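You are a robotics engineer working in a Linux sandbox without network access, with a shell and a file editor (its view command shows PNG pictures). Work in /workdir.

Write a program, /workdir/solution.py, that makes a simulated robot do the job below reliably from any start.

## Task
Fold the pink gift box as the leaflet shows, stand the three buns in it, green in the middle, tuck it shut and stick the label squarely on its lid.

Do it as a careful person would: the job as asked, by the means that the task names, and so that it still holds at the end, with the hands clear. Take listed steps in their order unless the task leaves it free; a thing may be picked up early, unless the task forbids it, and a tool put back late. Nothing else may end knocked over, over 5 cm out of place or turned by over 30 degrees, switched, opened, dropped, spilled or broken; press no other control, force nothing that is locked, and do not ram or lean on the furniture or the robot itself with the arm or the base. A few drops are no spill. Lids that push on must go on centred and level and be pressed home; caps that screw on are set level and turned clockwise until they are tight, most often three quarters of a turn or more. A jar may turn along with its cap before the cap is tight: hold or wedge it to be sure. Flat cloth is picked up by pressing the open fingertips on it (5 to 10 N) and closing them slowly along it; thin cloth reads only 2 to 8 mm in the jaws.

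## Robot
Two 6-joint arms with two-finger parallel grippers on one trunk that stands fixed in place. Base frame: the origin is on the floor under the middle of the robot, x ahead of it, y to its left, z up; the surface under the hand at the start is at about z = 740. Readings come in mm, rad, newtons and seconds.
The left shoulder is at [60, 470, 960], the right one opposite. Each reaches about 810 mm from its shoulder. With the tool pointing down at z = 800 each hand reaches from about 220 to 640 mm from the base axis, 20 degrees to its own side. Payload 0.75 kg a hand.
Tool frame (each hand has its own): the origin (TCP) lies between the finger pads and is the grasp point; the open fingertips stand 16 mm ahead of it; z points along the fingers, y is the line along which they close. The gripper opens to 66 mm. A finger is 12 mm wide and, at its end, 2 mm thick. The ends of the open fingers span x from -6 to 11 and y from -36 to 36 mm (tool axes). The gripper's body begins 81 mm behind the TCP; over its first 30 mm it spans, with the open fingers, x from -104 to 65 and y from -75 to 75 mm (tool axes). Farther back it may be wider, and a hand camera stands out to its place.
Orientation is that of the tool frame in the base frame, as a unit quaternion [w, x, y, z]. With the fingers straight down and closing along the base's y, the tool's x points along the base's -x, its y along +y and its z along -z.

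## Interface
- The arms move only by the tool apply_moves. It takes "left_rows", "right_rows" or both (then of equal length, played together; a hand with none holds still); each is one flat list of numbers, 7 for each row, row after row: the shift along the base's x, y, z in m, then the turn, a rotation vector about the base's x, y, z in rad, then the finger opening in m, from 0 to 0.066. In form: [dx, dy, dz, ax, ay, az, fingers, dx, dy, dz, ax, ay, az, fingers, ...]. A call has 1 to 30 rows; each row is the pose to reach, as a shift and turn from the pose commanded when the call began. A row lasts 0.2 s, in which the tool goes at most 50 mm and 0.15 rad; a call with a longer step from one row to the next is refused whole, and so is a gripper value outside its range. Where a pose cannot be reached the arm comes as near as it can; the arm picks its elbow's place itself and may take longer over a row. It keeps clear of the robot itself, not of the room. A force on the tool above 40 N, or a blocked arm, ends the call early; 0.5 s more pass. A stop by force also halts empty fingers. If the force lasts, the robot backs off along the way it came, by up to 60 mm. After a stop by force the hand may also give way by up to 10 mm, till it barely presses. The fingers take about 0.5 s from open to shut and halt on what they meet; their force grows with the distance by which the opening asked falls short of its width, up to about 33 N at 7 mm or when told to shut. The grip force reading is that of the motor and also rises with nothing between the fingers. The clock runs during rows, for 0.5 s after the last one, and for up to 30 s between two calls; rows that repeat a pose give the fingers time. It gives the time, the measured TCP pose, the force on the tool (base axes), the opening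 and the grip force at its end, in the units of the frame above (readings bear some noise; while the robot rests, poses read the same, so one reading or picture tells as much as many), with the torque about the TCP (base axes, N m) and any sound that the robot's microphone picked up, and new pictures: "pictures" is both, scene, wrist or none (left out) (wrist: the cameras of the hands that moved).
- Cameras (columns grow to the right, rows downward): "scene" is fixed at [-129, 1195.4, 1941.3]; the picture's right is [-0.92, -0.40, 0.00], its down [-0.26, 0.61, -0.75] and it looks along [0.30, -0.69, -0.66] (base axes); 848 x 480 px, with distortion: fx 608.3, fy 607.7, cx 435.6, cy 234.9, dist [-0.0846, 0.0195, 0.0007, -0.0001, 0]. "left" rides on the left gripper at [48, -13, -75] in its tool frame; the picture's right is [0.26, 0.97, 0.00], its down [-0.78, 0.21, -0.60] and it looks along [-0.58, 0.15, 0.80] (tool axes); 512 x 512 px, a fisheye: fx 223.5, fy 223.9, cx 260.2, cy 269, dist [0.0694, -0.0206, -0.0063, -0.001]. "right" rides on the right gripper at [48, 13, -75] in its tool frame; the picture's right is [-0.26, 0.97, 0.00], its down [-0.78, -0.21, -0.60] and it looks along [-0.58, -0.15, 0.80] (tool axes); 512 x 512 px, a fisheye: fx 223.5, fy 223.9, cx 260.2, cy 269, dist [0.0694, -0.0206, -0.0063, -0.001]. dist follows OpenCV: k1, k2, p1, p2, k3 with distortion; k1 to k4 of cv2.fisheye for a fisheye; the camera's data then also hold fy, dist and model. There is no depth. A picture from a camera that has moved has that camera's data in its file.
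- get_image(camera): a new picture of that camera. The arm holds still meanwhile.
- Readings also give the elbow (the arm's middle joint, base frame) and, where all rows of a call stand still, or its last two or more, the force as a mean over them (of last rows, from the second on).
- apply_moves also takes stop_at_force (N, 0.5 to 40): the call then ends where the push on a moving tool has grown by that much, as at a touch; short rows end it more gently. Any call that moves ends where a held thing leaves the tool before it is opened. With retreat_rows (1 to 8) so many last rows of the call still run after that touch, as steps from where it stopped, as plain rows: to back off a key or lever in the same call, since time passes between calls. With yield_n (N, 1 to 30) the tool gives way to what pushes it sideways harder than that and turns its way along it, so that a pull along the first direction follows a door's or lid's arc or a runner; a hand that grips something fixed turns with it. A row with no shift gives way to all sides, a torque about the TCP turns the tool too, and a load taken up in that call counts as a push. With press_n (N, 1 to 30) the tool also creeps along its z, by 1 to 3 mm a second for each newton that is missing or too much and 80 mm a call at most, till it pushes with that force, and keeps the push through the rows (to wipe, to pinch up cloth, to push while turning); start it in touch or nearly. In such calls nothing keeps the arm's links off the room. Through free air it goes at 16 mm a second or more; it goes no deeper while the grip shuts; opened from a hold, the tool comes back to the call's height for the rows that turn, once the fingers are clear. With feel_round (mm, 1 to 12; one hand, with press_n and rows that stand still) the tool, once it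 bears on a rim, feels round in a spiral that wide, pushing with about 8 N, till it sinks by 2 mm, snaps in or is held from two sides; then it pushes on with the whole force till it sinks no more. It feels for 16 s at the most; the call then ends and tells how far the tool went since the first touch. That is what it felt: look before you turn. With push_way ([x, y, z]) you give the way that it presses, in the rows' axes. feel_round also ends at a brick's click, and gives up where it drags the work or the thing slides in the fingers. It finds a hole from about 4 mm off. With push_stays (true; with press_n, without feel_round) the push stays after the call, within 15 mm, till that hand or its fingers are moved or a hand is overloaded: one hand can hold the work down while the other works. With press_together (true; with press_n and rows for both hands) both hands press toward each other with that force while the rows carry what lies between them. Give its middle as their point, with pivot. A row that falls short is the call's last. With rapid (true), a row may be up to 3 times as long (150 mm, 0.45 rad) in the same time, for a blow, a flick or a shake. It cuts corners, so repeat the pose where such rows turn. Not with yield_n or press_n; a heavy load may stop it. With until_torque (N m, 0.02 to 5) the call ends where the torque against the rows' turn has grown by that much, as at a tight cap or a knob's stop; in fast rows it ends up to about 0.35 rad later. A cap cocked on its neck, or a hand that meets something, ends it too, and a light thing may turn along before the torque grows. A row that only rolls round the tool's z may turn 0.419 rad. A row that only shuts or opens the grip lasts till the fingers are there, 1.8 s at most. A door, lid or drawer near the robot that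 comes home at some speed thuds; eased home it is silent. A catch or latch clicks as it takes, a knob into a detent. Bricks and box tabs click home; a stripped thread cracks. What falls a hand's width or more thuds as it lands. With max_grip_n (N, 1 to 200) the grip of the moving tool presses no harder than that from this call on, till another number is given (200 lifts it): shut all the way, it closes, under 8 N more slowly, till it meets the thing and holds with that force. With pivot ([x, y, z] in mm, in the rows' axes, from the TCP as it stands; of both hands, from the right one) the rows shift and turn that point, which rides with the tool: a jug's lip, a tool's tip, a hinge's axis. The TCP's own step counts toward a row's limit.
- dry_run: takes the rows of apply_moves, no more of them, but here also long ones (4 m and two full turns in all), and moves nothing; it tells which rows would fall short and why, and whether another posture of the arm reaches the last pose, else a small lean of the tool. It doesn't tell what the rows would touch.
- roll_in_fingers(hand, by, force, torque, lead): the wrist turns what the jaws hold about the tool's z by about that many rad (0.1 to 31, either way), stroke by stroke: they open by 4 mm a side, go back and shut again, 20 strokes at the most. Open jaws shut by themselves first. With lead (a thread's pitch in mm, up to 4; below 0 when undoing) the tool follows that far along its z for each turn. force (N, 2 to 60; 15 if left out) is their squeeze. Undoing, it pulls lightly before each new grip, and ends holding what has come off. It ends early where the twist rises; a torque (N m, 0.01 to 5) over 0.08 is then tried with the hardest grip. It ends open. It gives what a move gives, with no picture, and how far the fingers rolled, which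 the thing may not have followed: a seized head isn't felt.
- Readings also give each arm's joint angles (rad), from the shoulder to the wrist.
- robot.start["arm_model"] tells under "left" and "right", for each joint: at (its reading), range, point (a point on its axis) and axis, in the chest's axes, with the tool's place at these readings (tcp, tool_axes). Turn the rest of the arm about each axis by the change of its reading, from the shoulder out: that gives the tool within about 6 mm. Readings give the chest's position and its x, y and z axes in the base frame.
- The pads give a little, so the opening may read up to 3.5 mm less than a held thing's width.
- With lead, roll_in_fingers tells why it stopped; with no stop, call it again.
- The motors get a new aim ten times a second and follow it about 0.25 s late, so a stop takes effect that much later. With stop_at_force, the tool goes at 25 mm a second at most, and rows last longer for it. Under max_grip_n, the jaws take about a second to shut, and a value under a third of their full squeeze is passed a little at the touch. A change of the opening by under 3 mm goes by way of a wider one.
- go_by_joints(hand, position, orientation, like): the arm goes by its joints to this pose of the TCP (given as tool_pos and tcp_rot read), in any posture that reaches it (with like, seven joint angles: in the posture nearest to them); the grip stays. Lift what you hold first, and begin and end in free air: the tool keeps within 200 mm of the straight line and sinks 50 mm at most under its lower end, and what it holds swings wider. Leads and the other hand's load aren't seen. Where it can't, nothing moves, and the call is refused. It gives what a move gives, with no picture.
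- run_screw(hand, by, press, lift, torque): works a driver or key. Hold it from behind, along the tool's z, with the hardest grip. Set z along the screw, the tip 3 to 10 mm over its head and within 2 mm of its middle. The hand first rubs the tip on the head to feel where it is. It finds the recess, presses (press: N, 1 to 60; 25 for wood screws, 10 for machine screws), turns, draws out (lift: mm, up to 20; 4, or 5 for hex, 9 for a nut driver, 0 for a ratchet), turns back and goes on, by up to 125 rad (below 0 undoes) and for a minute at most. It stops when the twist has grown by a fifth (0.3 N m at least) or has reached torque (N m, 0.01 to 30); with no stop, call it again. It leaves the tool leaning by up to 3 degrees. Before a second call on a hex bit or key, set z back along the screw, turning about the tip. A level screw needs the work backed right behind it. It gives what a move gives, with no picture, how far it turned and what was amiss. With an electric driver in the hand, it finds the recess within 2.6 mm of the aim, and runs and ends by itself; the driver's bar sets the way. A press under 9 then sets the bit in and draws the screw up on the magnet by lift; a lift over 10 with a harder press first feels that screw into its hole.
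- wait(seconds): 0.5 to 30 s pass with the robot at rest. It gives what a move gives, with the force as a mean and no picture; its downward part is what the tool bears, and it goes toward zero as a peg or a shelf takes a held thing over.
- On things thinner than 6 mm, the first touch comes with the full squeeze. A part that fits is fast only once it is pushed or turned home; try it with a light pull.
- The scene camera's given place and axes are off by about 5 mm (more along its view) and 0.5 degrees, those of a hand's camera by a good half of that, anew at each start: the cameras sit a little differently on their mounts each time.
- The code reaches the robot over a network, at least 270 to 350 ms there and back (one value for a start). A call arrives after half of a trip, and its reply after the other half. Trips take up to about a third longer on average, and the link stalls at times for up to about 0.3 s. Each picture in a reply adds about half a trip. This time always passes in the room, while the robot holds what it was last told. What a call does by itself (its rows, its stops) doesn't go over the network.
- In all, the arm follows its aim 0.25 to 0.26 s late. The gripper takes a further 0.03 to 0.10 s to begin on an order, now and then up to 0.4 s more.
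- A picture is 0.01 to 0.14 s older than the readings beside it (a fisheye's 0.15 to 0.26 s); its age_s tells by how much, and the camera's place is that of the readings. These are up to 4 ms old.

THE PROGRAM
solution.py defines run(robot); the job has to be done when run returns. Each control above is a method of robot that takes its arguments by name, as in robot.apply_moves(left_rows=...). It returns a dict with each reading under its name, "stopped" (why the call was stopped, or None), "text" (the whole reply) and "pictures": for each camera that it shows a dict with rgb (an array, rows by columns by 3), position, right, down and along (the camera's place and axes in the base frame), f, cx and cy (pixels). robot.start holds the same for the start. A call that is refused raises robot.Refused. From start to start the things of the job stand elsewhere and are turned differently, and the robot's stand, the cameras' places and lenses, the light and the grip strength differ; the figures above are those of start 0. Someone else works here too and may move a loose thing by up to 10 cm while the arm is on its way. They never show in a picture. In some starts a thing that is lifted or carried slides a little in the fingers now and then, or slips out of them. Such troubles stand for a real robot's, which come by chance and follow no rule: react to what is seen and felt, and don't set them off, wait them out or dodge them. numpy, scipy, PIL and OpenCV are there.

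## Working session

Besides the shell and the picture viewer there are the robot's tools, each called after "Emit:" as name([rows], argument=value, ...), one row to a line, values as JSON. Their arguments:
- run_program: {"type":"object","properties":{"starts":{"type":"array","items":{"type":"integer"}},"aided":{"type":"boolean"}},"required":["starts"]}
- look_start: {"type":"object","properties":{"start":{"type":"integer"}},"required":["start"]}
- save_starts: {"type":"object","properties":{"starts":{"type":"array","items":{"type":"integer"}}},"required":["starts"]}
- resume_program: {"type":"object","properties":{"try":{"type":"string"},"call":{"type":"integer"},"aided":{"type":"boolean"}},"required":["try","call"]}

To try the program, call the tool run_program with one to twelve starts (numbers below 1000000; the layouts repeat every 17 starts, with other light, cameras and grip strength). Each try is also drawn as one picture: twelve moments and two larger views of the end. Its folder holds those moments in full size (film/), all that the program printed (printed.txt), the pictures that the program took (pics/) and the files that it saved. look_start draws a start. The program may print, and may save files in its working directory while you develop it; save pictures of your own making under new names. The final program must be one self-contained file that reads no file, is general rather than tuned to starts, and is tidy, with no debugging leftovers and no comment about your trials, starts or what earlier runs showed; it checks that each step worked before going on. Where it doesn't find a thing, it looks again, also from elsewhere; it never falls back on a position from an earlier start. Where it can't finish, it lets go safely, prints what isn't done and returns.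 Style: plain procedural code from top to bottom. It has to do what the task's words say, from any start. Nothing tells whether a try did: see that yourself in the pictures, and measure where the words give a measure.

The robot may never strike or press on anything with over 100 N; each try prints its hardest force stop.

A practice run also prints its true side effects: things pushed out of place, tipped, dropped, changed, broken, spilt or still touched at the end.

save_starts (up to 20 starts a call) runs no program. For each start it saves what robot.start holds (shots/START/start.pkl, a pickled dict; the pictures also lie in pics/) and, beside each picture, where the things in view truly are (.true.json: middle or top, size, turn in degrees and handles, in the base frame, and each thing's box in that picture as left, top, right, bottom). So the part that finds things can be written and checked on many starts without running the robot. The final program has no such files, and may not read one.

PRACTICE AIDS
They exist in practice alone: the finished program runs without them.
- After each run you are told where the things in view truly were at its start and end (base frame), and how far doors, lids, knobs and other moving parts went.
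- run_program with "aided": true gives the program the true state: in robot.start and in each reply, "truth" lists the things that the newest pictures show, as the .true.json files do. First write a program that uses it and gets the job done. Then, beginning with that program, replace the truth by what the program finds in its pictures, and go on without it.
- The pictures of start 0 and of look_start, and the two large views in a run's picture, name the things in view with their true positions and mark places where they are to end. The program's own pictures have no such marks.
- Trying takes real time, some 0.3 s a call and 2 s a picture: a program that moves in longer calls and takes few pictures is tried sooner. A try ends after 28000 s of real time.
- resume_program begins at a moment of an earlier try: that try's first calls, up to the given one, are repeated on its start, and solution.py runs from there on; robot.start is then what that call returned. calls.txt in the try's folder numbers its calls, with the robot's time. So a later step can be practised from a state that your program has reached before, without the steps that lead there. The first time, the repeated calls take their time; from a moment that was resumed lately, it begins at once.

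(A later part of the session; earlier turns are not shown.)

```bash
cd /workdir && cat > g.sh <<'E'
#!/bin/bash
# g.sh PATTERN [run] [width]: matching log lines of all starts of a run
cd /workdir; n=$(ls runs | tail -1 | cut -c1-3); for d in runs/${2:-$n}*; do echo "== ${d#runs/}"; grep '^\[' $d/log.txt | grep -E "$1" | sed -E "${SED:-s/ miss .* g / g /}" | cut -c1-${3:-150}; done; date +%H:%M
E
chmod +x g.sh; ./g.sh "over|nudged|deep r|pinched r|slipped|tab|TROUBLE|Trouble|Error|click|MARK (left|buns|lid|tuck|label) "
```

```text
== 055_start0
[35] TROUBLE clear a bun is no longer where it was
[106] over l g 6.2 | 363 40 741 h4 t0 FW=149 LFE=-30 RFE=-30
[137] over l g 7.4 | 364 42 741 h3 t0 BW=144 LBE=-16 LFE=-14 LLW=-11 L=-4
[180] nudged r g 65.9 | 370 44 741 h1 t0 BW=84 LLW=-1 L=1 RIW=39
[182] nudged r g 0.0 | 370 44 741 h1 t0 FW=88 RFE=84
[189] deep r g 26.5 | 371 43 741 h1 t0 BW=81 FW=87 RBE=90 RFE=90 RIW=130 RWT=27
[190] pinched r g 8.2 | 374 45 742 h1 t0 RIW=122 RWT=58
[191] slipped r g 10.1 | 371 37 742 h2 t0 FW=85 RIW=120
[197] deep r g 39.8 | 383 49 741 h0 t0 BW=92 RBE=146 RIW=114 RLW=-3 ROW=88 RWT=-2
[198] pinched r g 33.5 | 383 49 741 h0 t0 RBE=144 RIW=118 RWT=-6
[202] deep r g 33.1 | 386 54 741 h-1 t0 FW=80 RBE=134 RIW=117 RWT=-2
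[203] pinched r g 26.9 | 386 54 741 h-1 t0 RBE=132 RIW=122 ROW=89 RWT=-7
[205] TROUBLE right the right tab has not clicked home
[223] nudged r g 65.9 | 384 34 741 h0 t0 BW=84 RIW=75 RLW=-1
[225] nudged r g 0.0 | 384 34 741 h0 t0 FW=88 RFE=85
[229] deep r g 26.5 | 384 35 741 h0 t0 FW=87 RBE=90 RFE=90 RIW=130 ROW=90 RWT=31
[230] pinched r g 8.2 | 384 35 741 h1 t0 RIW=121 RWT=58
[231] slipped r g 10.1 | 383 30 742 h1 t0 FW=84
[237] play:253 < move:293 < roll_side:1392 < lock_side:1484 < fold_side:1459 < <lambda>:1971 < steps:2082 < dev:2088 < run:2012 Trouble('the arm stopp
== 055_start1
[73] over l g 6.2 | 371 38 741 h4 t0 FW=149 LFE=-31 RFE=-31
[104] over l g 7.6 | 360 39 742 h3 t0 BW=144 LBE=-16 LFE=-14 LLW=-10 L=-4
[147] nudged r g 66.0 | 376 42 741 h0 t0 BW=84 LLW=-1 L=1 RIW=25
[149] nudged r g 0.0 | 376 42 741 h0 t0 FW=89 RFE=85
[153] deep r g 26.0 | 376 42 741 h0 t0 BW=82 RBE=89 RFE=89 RIW=92 ROW=89 RWT=73
[154] pinched r g 8.8 | 377 42 741 h1 t0 FW=87 RIW=112 ROW=90 RWT=68
[155] slipped r g 10.4 | 375 40 741 h0 t0 FW=83 RWT=67
[161] TROUBLE right the arm stopped: stopped in row 21 (right hand): the force on the tool passed its limit at 40 N (the readings are from after the s
[181] nudged r g 65.8 | 375 44 741 h0 t0 BW=84 RIW=64 RLW=-1
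[183] nudged r g 0.0 | 376 44 741 h1 t0 FW=88 RFE=85
[187] deep r g 26.4 | 376 44 741 h1 t0 BW=81 FW=87 RFE=89 RIW=107 RWT=59
[188] pinched r g 8.2 | 376 45 741 h1 t0 RIW=119 RWT=61
[189] slipped r g 10.0 | 375 41 741 h1 t0 FW=83 RIW=117 RWT=62
[195] play:253 < move:293 < roll_side:1392 < lock_side:1484 < fold_side:1459 < <lambda>:1971 < steps:2082 < dev:2088 < run:2012 Trouble('the arm stopp
== 055_start2
[81] over l g 6.2 | 365 38 741 h3 t0 FW=150 LFE=-32 RFE=-32
[112] over l g 7.6 | 359 43 741 h2 t0 BW=144 LBE=-17 LLW=-11 LWT=1 L=-4 RLW=1
[155] nudged r g 66.0 | 372 47 741 h1 t0 BW=84 LLW=-1 L=1 RIW=25 RLW=0
[157] nudged r g 0.0 | 372 47 741 h1 t0 FW=88 RFE=84
[161] deep r g 25.8 | 371 47 741 h1 t0 BW=82 FW=87 RBE=89 RFE=89 RIW=82 ROW=89 RWT=82
[162] pinched r g 8.5 | 373 47 741 h1 t0 RIW=112 ROW=90 RWT=68
[163] slipped r g 9.9 | 372 46 741 h1 t0 RIW=110 RWT=70
[169] TROUBLE right the arm stopped: stopped in row 21 (right hand): the force on the tool passed its limit at 40 N (the readings are from after the s
[189] nudged r g 66.0 | 372 50 741 h1 t0 BW=84 FW=85 RIW=64
[191] nudged r g 0.0 | 371 50 741 h1 t0 FW=88 RFE=85
[195] deep r g 26.5 | 371 50 741 h1 t0 BW=82 FW=87 RFE=89 RIW=109 RWT=55
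[196] pinched r g 8.3 | 372 51 741 h2 t0 RIW=120 RWT=59
[197] slipped r g 9.9 | 370 47 741 h2 t0 FW=84 RIW=119
[203] deep r g 26.2 | 370 47 741 h2 t0 BW=80 RIW=113 RWT=53
[204] pinched r g 8.3 | 371 47 741 h2 t0 RIW=121 RWT=59
[205] slipped r g 10.1 | 370 43 741 h2 t0 FW=82 RIW=119
[211] deep r g 26.7 | 370 43 741 h2 t0 RIW=113 RWT=52
[212] pinched r g 8.3 | 371 44 741 h3 t0 RIW=121 RWT=58
[213] slipped r g 9.9 | 370 38 742 h3 t0 RIW=119
[217] lock_side:1493 < fold_side:1459 < <lambda>:1971 < steps:2082 < dev:2088 < run:2012 Trouble('the right tab has not clicked home')
== 055_start3
[71] over l g 5.9 | 363 40 741 h4 t0 FW=149 LFE=-29 RFE=-29
[102] over l g 7.3 | 357 43 741 h3 t0 BW=144 LBE=-17 LFE=-13 LLW=-10 L=-4
[143] nudged r g 66.0 | 369 46 741 h0 t0 BW=84 LLW=-1 L=1 RIW=27
[145] nudged r g 0.0 | 369 46 741 h1 t0 FW=88 RFE=84
[149] deep r g 25.7 | 369 46 741 h1 t0 BW=82 FW=87 RBE=89 RFE=89 RIW=94 ROW=89 RWT=72
[150] pinched r g 8.6 | 370 46 741 h1 t0 RIW=113 ROW=90 RWT=67
[151] slipped r g 10.6 | 369 46 741 h1 t0 
[157] TROUBLE right the arm stopped: stopped in row 21 (right hand): the force on the tool passed its limit at 41 N (the readings are from after the s
[177] nudged r g 65.7 | 369 55 741 h0 t0 BW=84 FW=85 RIW=65
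[179] nudged r g 0.0 | 369 55 741 h0 t0 FW=88 RFE=84
[183] deep r g 26.1 | 369 55 741 h0 t0 BW=82 FW=87 RFE=89 RIW=109 RWT=56
[184] pinched r g 8.6 | 369 56 741 h1 t0 RIW=120 RWT=60
[185] slipped r g 10.6 | 368 55 742 h0 t0 RIW=119 RWT=61
[191] deep r g 26.4 | 368 55 741 h0 t0 BW=80 RIW=111 RWT=53
[192] pinched r g 7.9 | 368 56 741 h1 t0 RIW=121 RWT=58
[193] slipped r g 9.9 | 367 52 741 h0 t0 FW=85 RIW=119 RWT=59
[199] deep r g 26.1 | 367 52 741 h0 t0 RIW=113 RWT=53
[200] pinched r g 8.6 | 368 53 741 h1 t0 RIW=120 RWT=59
[201] slipped r g 10.6 | 366 51 741 h0 t0 
[205] lock_side:1493 < fold_side:1459 < <lambda>:1971 < steps:2082 < dev:2088 < run:2012 Trouble('the right tab has not clicked home')
== 055_start4
[71] over l g 5.6 | 373 39 741 h4 t0 FW=148 LFE=-27 RFE=-27
[102] over l g 7.8 | 366 42 741 h3 t0 BW=144 LBE=-17 LLW=-11 L=-5
[145] nudged r g 65.9 | 377 44 741 h1 t0 BW=84 LLW=-1 L=1 RIW=26
[147] nudged r g 0.0 | 377 44 741 h1 t0 FW=88 RFE=84
[151] deep r g 25.9 | 377 44 741 h1 t0 BW=81 FW=86 RBE=89 RFE=89 RIW=85 ROW=89 RWT=78
[152] pinched r g 8.6 | 377 44 741 h1 t0 RIW=112 ROW=90 RWT=68
[153] slipped r g 10.6 | 377 43 741 h1 t0 RIW=110 RWT=70
[159] deep r g 25.9 | 377 43 741 h1 t0 RIW=101 RWT=65
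[160] pinched r g 8.6 | 377 44 741 h1 t0 FW=85 RIW=113 RWT=66
[161] slipped r g 10.6 | 376 43 741 h1 t0 RIW=112 RWT=68
[167] TROUBLE right the arm stopped: stopped in row 21 (right hand): the force on the tool passed its limit at 42 N (the readings are from after the s
[187] nudged r g 65.8 | 377 48 741 h1 t0 BW=84 RIW=67 RLW=-1
[189] nudged r g 0.0 | 378 48 741 h2 t0 FW=88 RFE=84
[193] deep r g 26.1 | 377 48 741 h2 t0 BW=81 FW=86 RFE=90 RIW=117 RWT=50
[194] pinched r g 8.5 | 378 49 741 h2 t0 RIW=121 RWT=59
[195] slipped r g 10.2 | 377 47 741 h2 t0 
[201] deep r g 26.6 | 376 47 741 h2 t0 BW=80 RIW=114 RWT=50
[202] pinched r g 8.3 | 377 47 741 h2 t0 RIW=121 RWT=59
[203] slipped r g 10.4 | 375 45 741 h2 t0 
[209] deep r g 25.9 | 375 45 741 h2 t0 FW=84 RIW=115 RWT=51
[210] pinched r g 8.3 | 376 45 741 h2 t0 RIW=121 RWT=58
[211] slipped r g 10.6 | 374 43 741 h2 t0 RIW=120
[215] lock_side:1493 < fold_side:1459 < <lambda>:1971 < steps:2082 < dev:2088 < run:2012 Trouble('the right tab has not clicked home')
06:19
```

```bash
cd /workdir && wc -l src/*.py && cat b.sh g.sh
```

```text
  389 src/10_arm.py
  235 src/20_see.py
  116 src/30_box.py
  256 src/35_fit.py
   77 src/37_spots.py
  423 src/40_fold.py
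  162 src/50_buns.py
  153 src/60_lid.py
  124 src/70_label.py
   37 src/75_run.py
  115 src/80_dev.py
 2087 total
#!/bin/bash
# dev build: b.sh experiment.py
cd /workdir; cat src/[1-7]*.py src/80_dev.py > dev/sol.py; cat dev/sol.py dev/$1 > solution.py; python3 -m py_compile solution.py
#!/bin/bash
# g.sh PATTERN [run] [width]: matching log lines of all starts of a run
cd /workdir; n=$(ls runs | tail -1 | cut -c1-3); for d in runs/${2:-$n}*; do echo "== ${d#runs/}"; grep '^\[' $d/log.txt | grep -E "$1" | sed -E "${SED:-s/ miss .* g / g /}" | cut -c1-${3:-150}; done; date +%H:%M
```

```bash
cd /workdir && cat src/40_fold.py
```

```text
# ---------------------------------------------------------------- holding, prying, sliding

def rest(seconds):
    take_reply(W["robot"].wait(seconds=seconds))


def on_card(hand, x, y, R, gap, above=0, force=0):
    """A waypoint at which the lowest corner of the fingertips stands on the flat card, or above it."""
    corner = 5 * abs(R[2, 0]) + (gap / 2 + 2) * abs(R[2, 1])
    return at(hand, (x, y, 2.4 + corner + above), R, gap, (0, 0, -force))


def hold_down(hand, x, y, R, force=17, gap=66, above=80):
    """Press the card onto the table with the fingertips."""
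    path = [on_card(hand, x, y, R, gap, *step) for step in ((above, 0), (8, 0), (0.5, 0), (0, force))]
    arrive({hand: path})
    move(hand, *path[1:])


def let_go(hand, rise=70):
    p = goal(hand)[0]
    move(hand, pose(p), pose(p + 4 * UP), pose(p + rise * UP))


def pry(hand, name, hinge, out, length, camera, angle):
    """Lever a flat panel up: one fingertip stands on its crease, the other grips its edge."""
    way, hinge = vec(cos(out), sin(out), 0), vec(*hinge, 0)
    outer = 1 if grip_axes(0, 0, camera)[:, 1] @ way > 0 else -1

    def at_edge(lean, off, z, down=0, inward=0):
        return at(hand, hinge + way * (length + off) + UP * z, grip_axes(out, lean, camera), length,
                  -UP * down - way * inward, outer)

    def on_crease(lean, inward=0):
        return dict(at(hand, hinge + UP * 2.4, grip_axes(out, lean, camera), length,
                       -UP * 12 - way * inward, -outer), gap=length - 20)

    for _ in range(3):
        if W["folds"][name] > 9:
            return
        arrive({hand: [at_edge(5, 6, 40), on_crease(0), on_crease(-angle)]})
        W["doubts"].add(name)
        move(hand, at_edge(5, 6, 8))
        move(hand, at_edge(5, 6, 3), at_edge(5, 5, 0), at_edge(5, 0, 0, 1, 3.5), at_edge(5, 0, 0, 3, 3.5),
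             at_edge(2.2, 0, 0, 12, 3.5), speed=40)
        W[hand]["gap"] = length - 20
        move(hand, *[on_crease(lean, 3.5) for lean in (2.2, 2.2, 2.2, 1.2, 0.2)],
             *[on_crease(-lean) for lean in np.linspace(3, angle, int(angle / 5))], max_grip_n=9)
        where(hand, "pried")  # DEV
        W[hand]["gap"] = length + 4
        wide = min(length + 12, 66)
        move(hand, at(hand, hinge + UP * 4, grip_axes(out, -angle, camera), wide, finger=-outer),
             at(hand, hinge + UP * 45, grip_axes(out, 5 - angle, camera), wide, finger=-outer), max_grip_n=200)
        W["folds"][name] = 0.43 * angle
        locate(hand)
    demand(name, 9)


def on_panel(hand, name, folds, point, R=None, gap=None, push=(0, 0, 0), finger=0):
    """A waypoint that rides on a panel of the left half, mirrored for the right hand."""
    shift, P = panel_frame(name, folds)
    return with_folds(hand, folds, at(hand, shift + P @ vec(*point), None if R is None else P @ R, gap, P @ vec(*push), finger))


def slide(place):
    """Drag the blank toward a place with both hands on its flat side panels."""
    def both(*steps):
        return {hand: [at(hand, (20, 125, z), grip_axes(0, 0, 150), 66, -force * UP) for z, force in steps]
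                for hand in HANDS}

    arrive(both((60, 0)))
    move_both(both((10, 0), (3, 0), (2.5, 6)))
    paths = both((2.5, 6))
    for W["place"] in np.linspace(W["place"], place, 5)[1:]:
        for hand, (point,) in both((2.5, 6)).items():
            paths[hand].append(dict(point, push=point["push"] + 2.4 * unit(point["p"] - paths[hand][-1]["p"])))
    for path in paths.values():
        path += [dict(path[-1], push=path[-1]["push"] * part) for part in (1, 1, 0.8, 0.6, 0.4, 0.2, 0, 0)]
    move_both(paths, speed=50)
    move_both(both((5, 0), (70, 0)))


def place_blank(place, far, turned):
    for _ in range(5):
        if not is_off(place, far, turned):
            return
        slide(place + 0.15 * (place - W["place"]))
        locate("left")
    if is_off(place, 2 * far, 2 * turned):
        raise Trouble("the blank does not slide into place")


# ---------------------------------------------------------------- the front and back walls
# A crease springs back by about 40 %, so each is bent far beyond square and held there for a while.

def on_wall(wall, angle, point, R, gap, most, force):
    """A pinch on a long wall. Beyond the angle `most` the hand turns no further, to stay off the table, and bears down."""
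    shift, P = panel_frame(wall, {wall: angle})
    axes = panel_frame(wall, {wall: min(angle, most)})[1] @ R
    push = vec(-0.1 * np.sign(point[0]), 0, -1) * np.interp(angle, (105, most, most + 8), (0, 6, force))
    return with_folds("left", {wall: angle}, at("left", shift + P @ point - UP * max(angle - most, 0) / 7, axes, gap, push))


def front_pinch(angle, gap=0, back=0):
    R = rz(-24) @ grip_axes(180, 90, 90)
    return on_wall("front wall", angle, vec(-91, 42, CARD / 2) - back * R[:, 2], R, gap, 134, 11)


def back_pinch(angle, gap=0, back=0):
    R = rz(-37) @ grip_axes(90, 90, 180)
    return on_wall("back wall", angle, vec(100 + 0.7 * back, 91 + 0.75 * back, CARD / 2), R, gap, 124, 10)


def ear_pinch(wall, ear, gap=0, back=0, finger=0):
    point = vec(74, 124, CARD / 2 - 2 * finger) + back * vec(0.9, 0.6, 0)
    return on_panel("left", "left back ear", {"back wall": wall, "left back ear": ear}, point,
                    rz(-38) @ grip_axes(90, 90, 180), gap, finger=finger)


def demand_card(hand, name):
    if not 1.0 < W["reply"][hand + "_finger_gap"] < 5.5:
        raise Trouble("the %s is not between the fingers" % name)


def swing(pinch, start, end, **options):
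    move("left", *[pinch(a) for a in np.linspace(start, end, int(abs(end - start) / 4) + 2)[1:]], **options)


def crease_wall(pinch, wall, ear, start, peak):
    demand_card("left", wall)
    W["doubts"] |= {wall, "left " + ear}
    swing(pinch, start, 128)
    swing(pinch, 128, peak, max_grip_n=10)
    rest(8)
    where("left", "over")  # DEV
    swing(pinch, peak, 128)
    swing(pinch, 128, 92, max_grip_n=200)
    W["folds"].update({wall: 87, "left " + ear: -8})


def scoop_front_wall():
    """Raise the pried front wall with a finger behind it, and pinch it."""
    angle = W["folds"]["front wall"]
    R = ry(-5) @ grip_axes(90, 24, 90)
    overlap = min(58.5 * sin(angle) - 4, 18) / -R[2, 2]

    def behind(angle, up=0, out=0, force=0, gap=62):
        shift, P = panel_frame("front wall", {"front wall": angle})
        point = shift + P @ vec(-110, 50, 0) + overlap * R[:, 2] + vec(-out, 0, up)
        return with_folds("left", {"front wall": angle}, at("left", point, R, gap, (force, 0, 0), finger=-1))

    travel({"left": [behind(angle, 45, 7), front_pinch(90, 20)]})
    W["doubts"].add("front wall")
    move("left", behind(angle, 0, 7), behind(angle), behind(angle, force=1.2), behind(angle, force=2.4),
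         *[behind(a, (a - angle) / 35, 0, 2.4, min(overlap * cos(a) / sin(a) + 20, 62))
           for a in np.linspace(angle, 88, 12)], speed=60)
    where("left", "raised")  # DEV
    move("left", behind(88, 2, force=2.4, gap=0), speed=15, hold=2)
    move("left", *[front_pinch(93, gap, 21 - overlap) for gap in (0, 12, 12)],
         front_pinch(93, 12), front_pinch(93, 12), front_pinch(90), hold=2)
    where("left", "pinched")  # DEV
    W["folds"]["front wall"] = 88


def fold_front_wall():
    if W["folds"]["front wall"] > 82:
        return
    place_blank(vec(374, 35, 0), 9, 3.5)
    travel({"left": [at("left", (-60, 150, 90), grip_axes(90, 0, 120), 66)]})
    hold_down("right", 17, 56, grip_axes(100, 33, 270), gap=46)
    pry("left", "front wall", (-51, 80), 180, 59, 90, 42)
    scoop_front_wall()
    let_go("right", 15)
    move("right", at("right", (30, 150, 90)))
    W["place"] = vec(360, 40, 3)
    move("left", front_pinch(88), speed=50)
    crease_wall(front_pinch, "front wall", "front ear", 88, 152)
    move("left", front_pinch(92, 24), front_pinch(92, 24, 50))
    locate("left", 1)
    W["folds"]["right front ear"] = W["folds"]["left front ear"]
    demand("front wall", 82)


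def raise_back_wall():
    """The back wall has no free edge, so it is drawn up by its ear."""
    pry("left", "left back ear", (70, 99), 90, 48.7, 180, 33)
    under = [at("left", point, grip_axes(60, 33, 170), 30, finger=1) for point in
             ((78, 158, 40), (78, 155, 10), (78, 153, 4.5), (78, 142, 4.5), (78, 139, 13), (77, 132, 22))]
    up = [ear_pinch(a, np.interp(a, (0, 45, 90), (62, 38, -4))) for a in np.linspace(0, 98, 14)]
    travel({"left": under[:1] + up})
    W["doubts"] |= {"back wall", "left back ear"}
    move("left", *under[1:], ear_pinch(0, 62, 30, finger=1), speed=45)
    move("left", ear_pinch(0, 62, 6, finger=1), ear_pinch(0, 62), hold=2)
    demand_card("left", "left back ear")
    move("left", *up)
    where("left", "up")  # DEV
    move("left", ear_pinch(80, -4), ear_pinch(62, 0), ear_pinch(62, 0, 50), ear_pinch(54, 0, 50, 20), back_pinch(52, 50, 88))
    W["folds"].update({"back wall": 42, "left back ear": 8})
    locate("left")
    demand("back wall", 28)


def grip_back_wall(angle):
    arrive({"left": [back_pinch(angle, 50, 88)] + [back_pinch(a) for a in np.linspace(angle, 135, 8)]})
    W["doubts"].add("back wall")
    move("left", back_pinch(angle, 50), back_pinch(angle), hold=3)
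    where("left", "deep")  # DEV
    demand_card("left", "back wall")


def leave_back_wall():
    move("left", back_pinch(88), back_pinch(88, 40), back_pinch(88, 40, 88))


def fold_back_wall():
    if W["folds"]["back wall"] > 81:
        return
    if W["folds"]["back wall"] < 28:
        place_blank(vec(362, 42, 3), 14, 5)
    hold_down("right", 0, 156, grip_axes(90, 28, 90))
    if W["folds"]["back wall"] < 28:
        raise_back_wall()
    angle = max(W["folds"]["back wall"], 52)
    grip_back_wall(angle)
    let_go("right")
    park("right")
    crease_wall(back_pinch, "back wall", "back ear", angle, 151)
    W["place"] = side_place("right")
    move("left", back_pinch(90), speed=50)
    leave_back_wall()
    locate("left", 1)
    demand("back wall", 81)


# ---------------------------------------------------------------- the side walls

def side_place(hand):
    """Where the box lies while a side is folded: within both hands' reach, and clear of the feeder."""
    return vec(372, W["side y"] if hand == "right" else -45, 0)


def fold_ear(hand, wall, peak=142):
    way, name = (1 if wall == "back" else -1), "left %s ear" % wall
    leans = ((58, 80, 104), (50, 54, 62), (90, 100, 115)) if way > 0 else ((106, 98, 88), (46, 50, 54), (90, 95, 113))
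    ear, stands = "%s %s ear" % (hand, wall), min(W["folds"][wall + " wall"], 88)

    def behind(angle, off=0, up=0, out=0):
        shift, P = panel_frame(name, {wall + " wall": np.interp(angle, (40, 100), (stands, stands + 3)), name: angle})
        R = grip_axes(*[np.interp(angle, (0, 80, 145), lean) for lean in leans])
        point = shift + P @ vec(way * np.interp(angle, (55, 100), (62, 80)), 139, -4 - off) + vec(0, out, up)
        return with_folds(hand, {name: angle}, at(hand, point, R, 0, P[:, 2] * (off == 0) * max(angle, 0) / 108))

    start = W["folds"][ear]
    path = [behind(start, 10, 50, 40), behind(start, 10)] + [behind(a) for a in np.linspace(start, peak, 12)]
    travel({hand: path})
    W["doubts"] |= {ear, wall + " wall"} - W["fixed"]
    move(hand, *path[1:], speed=70)
    where(hand, "ear")  # DEV
    rest(6)
    move(hand, *[behind(a, 1) for a in np.linspace(peak, 70, 6)], dict(behind(70, 3, 70, 30), gap=10), pose(gap=66))
    W["folds"][ear] = 82


def side_pose(hand, outer, inner, lean, gap, finger, off=0, up=0):
    """A fingertip on the inner wall's outside. A gap below zero sets the other fingertip's y instead."""
    top = inner * np.interp(inner, (22, 100), (0.1, 0.5))
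    folds = {"left outer wall": outer, "left wall top": top, "left inner wall": inner - top}
    shift, P = panel_frame("left inner wall", folds)
    point = shift + P @ vec(-9, 204, -off) + UP * up
    R = ry(np.interp(lean, (18, 38), (-26, 0))) @ grip_axes(90, lean, 180)
    if gap < 0:
        gap = min((-gap - point[1]) / cos(lean), 66)
    return with_folds(hand, folds, at(hand, point, R, gap, finger=finger))


def scoop_path(hand):
    under = [at(hand, (-9, y, z), grip_axes(90, 38, 180), 44, finger=1)
             for y, z in ((240, 50), (238, 10), (234, 4.5), (210, 4.5))]
    return under + [side_pose(hand, *step, 1) for step in (
        (10, 22, 42, 44), (25, 28, 46, 44), (45, 36, 40, 44), (62, 45, 30, 44), (76, 56, 20, 40), (84, 70, 12, 34),
        (85, 90, 10, 30))]


def lift_side(hand):
    """Scoop the side up with a finger under the pried inner wall."""
    path = scoop_path(hand)
    travel({hand: path})
    W["doubts"] |= {hand + " outer wall", hand + " inner wall"}
    move(hand, *path[1:], speed=60, hold=10)
    where(hand, "lifted")  # DEV
    move(hand, *[side_pose(hand, *step, 44, 1) for step in ((78, 70, 14), (62, 52, 22), (42, 36, 32))],
         side_pose(hand, 42, 36, 32, 44, 1, 8, 45), speed=80)
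    W["folds"].update({hand + " outer wall": 50, hand + " wall top": 17, hand + " inner wall": 23})


def on_side(hand, z, gap=0, force=0, y=100.3):
    return at(hand, (-3, y, z), ry(-24) @ grip_axes(90, 0, 180), gap, -force * UP)


def roll_side(hand):
    """Push the outer wall up, roll the inner wall over the ears and squeeze the two together."""
    outer = W["folds"][hand + " outer wall"]
    bent = W["folds"][hand + " wall top"] + W["folds"][hand + " inner wall"]

    def push(outer, inner, lean, y, off=1, up=0, force=0):
        return dict(side_pose(hand, outer, max(inner, bent), lean, -y, -1, off, up), push=-force * UP)

    def squeeze(gap, force):
        return at(hand, (-3, 107.5 - gap / 2, 17), ry(-24) @ grip_axes(90, -4, 180), gap, -force * UP)

    path = [push(outer, bent, 34, 300, 12, 40), push(outer, bent, 34, 300, 10), push(outer, bent, 34, 300, 2),
            push((outer + 80) / 2, (bent + 66) / 2, 30, 300, 2), push(80, 66, 24, 135), push(86, 80, 20, 120),
            push(86, 95, 15, 112), push(87, 110, 10, 108, force=1), push(87, 125, 4, 107.5, force=2),
            push(87, 140, 0, 107.5, 0.5, force=2.5), squeeze(28, 4), squeeze(26, 4)]
    travel({hand: path})
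    W["doubts"] |= {hand + " outer wall", hand + " inner wall"}
    move(hand, *path[1:], speed=50)
    where(hand, "deep")  # DEV
    move(hand, squeeze(24, 0), squeeze(22, -2), squeeze(14, -2), squeeze(12, 0), on_side(hand, 17, 3), speed=12, hold=2)
    where(hand, "pinched")  # DEV
    squeezed = W["reply"][hand + "_finger_gap"] < 12.5
    if squeezed:
        # As the jaws ease off they slip down the walls and draw the tab into its slot.
        move(hand, on_side(hand, 17, 3, 14), on_side(hand, 17, 10, 14), on_side(hand, 17, 10), speed=3)
        where(hand, "slipped")  # DEV
    move(hand, on_side(hand, 17, 28), on_side(hand, 90, 28))
    W["folds"].update(zip([hand + " outer wall", hand + " wall top", hand + " inner wall"],
                          (90, 68, 110) if squeezed else (52, 45, 45)))


def press_tab(hand):
    path = [on_side(hand, z, 0, force, 98) for z, force in ((90, 0), (68, 0), (64, 0), (62, 9))]
    travel({hand: path})
    move(hand, *path[1:], hold=4, speed=40)
    where(hand, "tab")  # DEV
    move(hand, on_side(hand, 64, y=98), on_side(hand, 90, 30))


def carry_box(hand, place):
    """Drag the box to a place by a finished side wall."""
    arrive({hand: [on_side(hand, 90, 36), on_side(hand, 32)]})
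    move(hand, on_side(hand, 32, 36), on_side(hand, 32), hold=2)
    path = [on_side(hand, 33) for W["place"] in np.linspace(W["place"], place, 5)]
    move(hand, *path, speed=70, hold=1)
    move(hand, on_side(hand, 33, 30), on_side(hand, 90, 40))


def place_tray(hand, place, far=12, turned=4):
    for _ in range(3):
        if not is_off(place, far, turned):
            return
        carry_box(hand, place)
        locate(hand)
    raise Trouble("the box does not follow the hand")


def fold_side(hand):
    holder, outer = OTHER[hand], hand + " outer wall"
    if outer in W["fixed"]:
        return
    if hand == "left":
        place_tray("right", side_place(hand))
        hold_down(holder, 14, 50, grip_axes(160, 27, 268), 14, 0, 100)
    else:
        hold_down(holder, 0, 50, ry(-12) @ grip_axes(90, 22, 0), 14, 0, 100)
    locate(hand, 1)
    if W["folds"][outer] < 20:
        pry(hand, hand + " inner wall", (-14, 167), 90, 57, 0, 42)
    for wall in ("back", "front"):
        if W["folds"]["%s %s ear" % (hand, wall)] < 66:
            fold_ear(hand, wall)
            locate(hand)
            demand("%s %s ear" % (hand, wall), 66)
    mark(hand + "_ears")  # DEV
    if W["folds"][outer] < 30:
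        lift_side(hand)
        locate(hand)
        demand(outer, 30)
    for wall in ("back wall", "front wall"):
        if W["folds"][wall] < 86:
            nudge_wall(hand, wall)
    locate(hand, 1)
    mark(hand + "_lifted")  # DEV
    lock_side(hand)
    let_go(holder, 110)
    park(holder)


def nudge_wall(hand, wall):
    """Folding an ear tips its wall outward, but a side only locks over walls that stand square."""
    if wall == "back wall":
        R = grip_axes(90, 55, 90)
        path = [at(hand, point, R, 66, (-force, 0, 0), np.sign(R[0, 1])) for point, force in
                (((100, 160, 160), 0), ((100, 90, 114), 0), ((47, 90, 114), 0.7))]
    else:
        path = [at(hand, (x, 70, z), ry(-6) @ grip_axes(90, 15, 90), 0, (force, 0, 0)) for x, z, force in
                ((-80, 130, 0), (-80, 48, 0), (-60, 48, 0), (-57, 48, 1.2))]
    travel({hand: path})
    W["doubts"].add(wall)
    move(hand, *path[1:], path[-1], path[-1], *path[::-1], speed=70)
    where(hand, "nudged")  # DEV
    W["folds"][wall] = 87


def lock_side(hand):
    for _ in range(3):
        clicks = W["clicks"]
        if W["folds"][hand + " outer wall"] < 80:
            roll_side(hand)
            locate(hand)
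        if W["folds"][hand + " outer wall"] >= 80:
            press_tab(hand)
            if W["clicks"] > clicks:
                break
            W["doubts"] |= {hand + " outer wall", hand + " inner wall"}
            locate(hand)
    else:
        raise Trouble("the %s tab has not clicked home" % hand)
    locked = [hand + " " + part for part in ("front ear", "back ear", "outer wall", "wall top", "inner wall")]
    W["folds"].update(dict.fromkeys(locked, 89.7))
    W["fixed"] |= set(locked)
```

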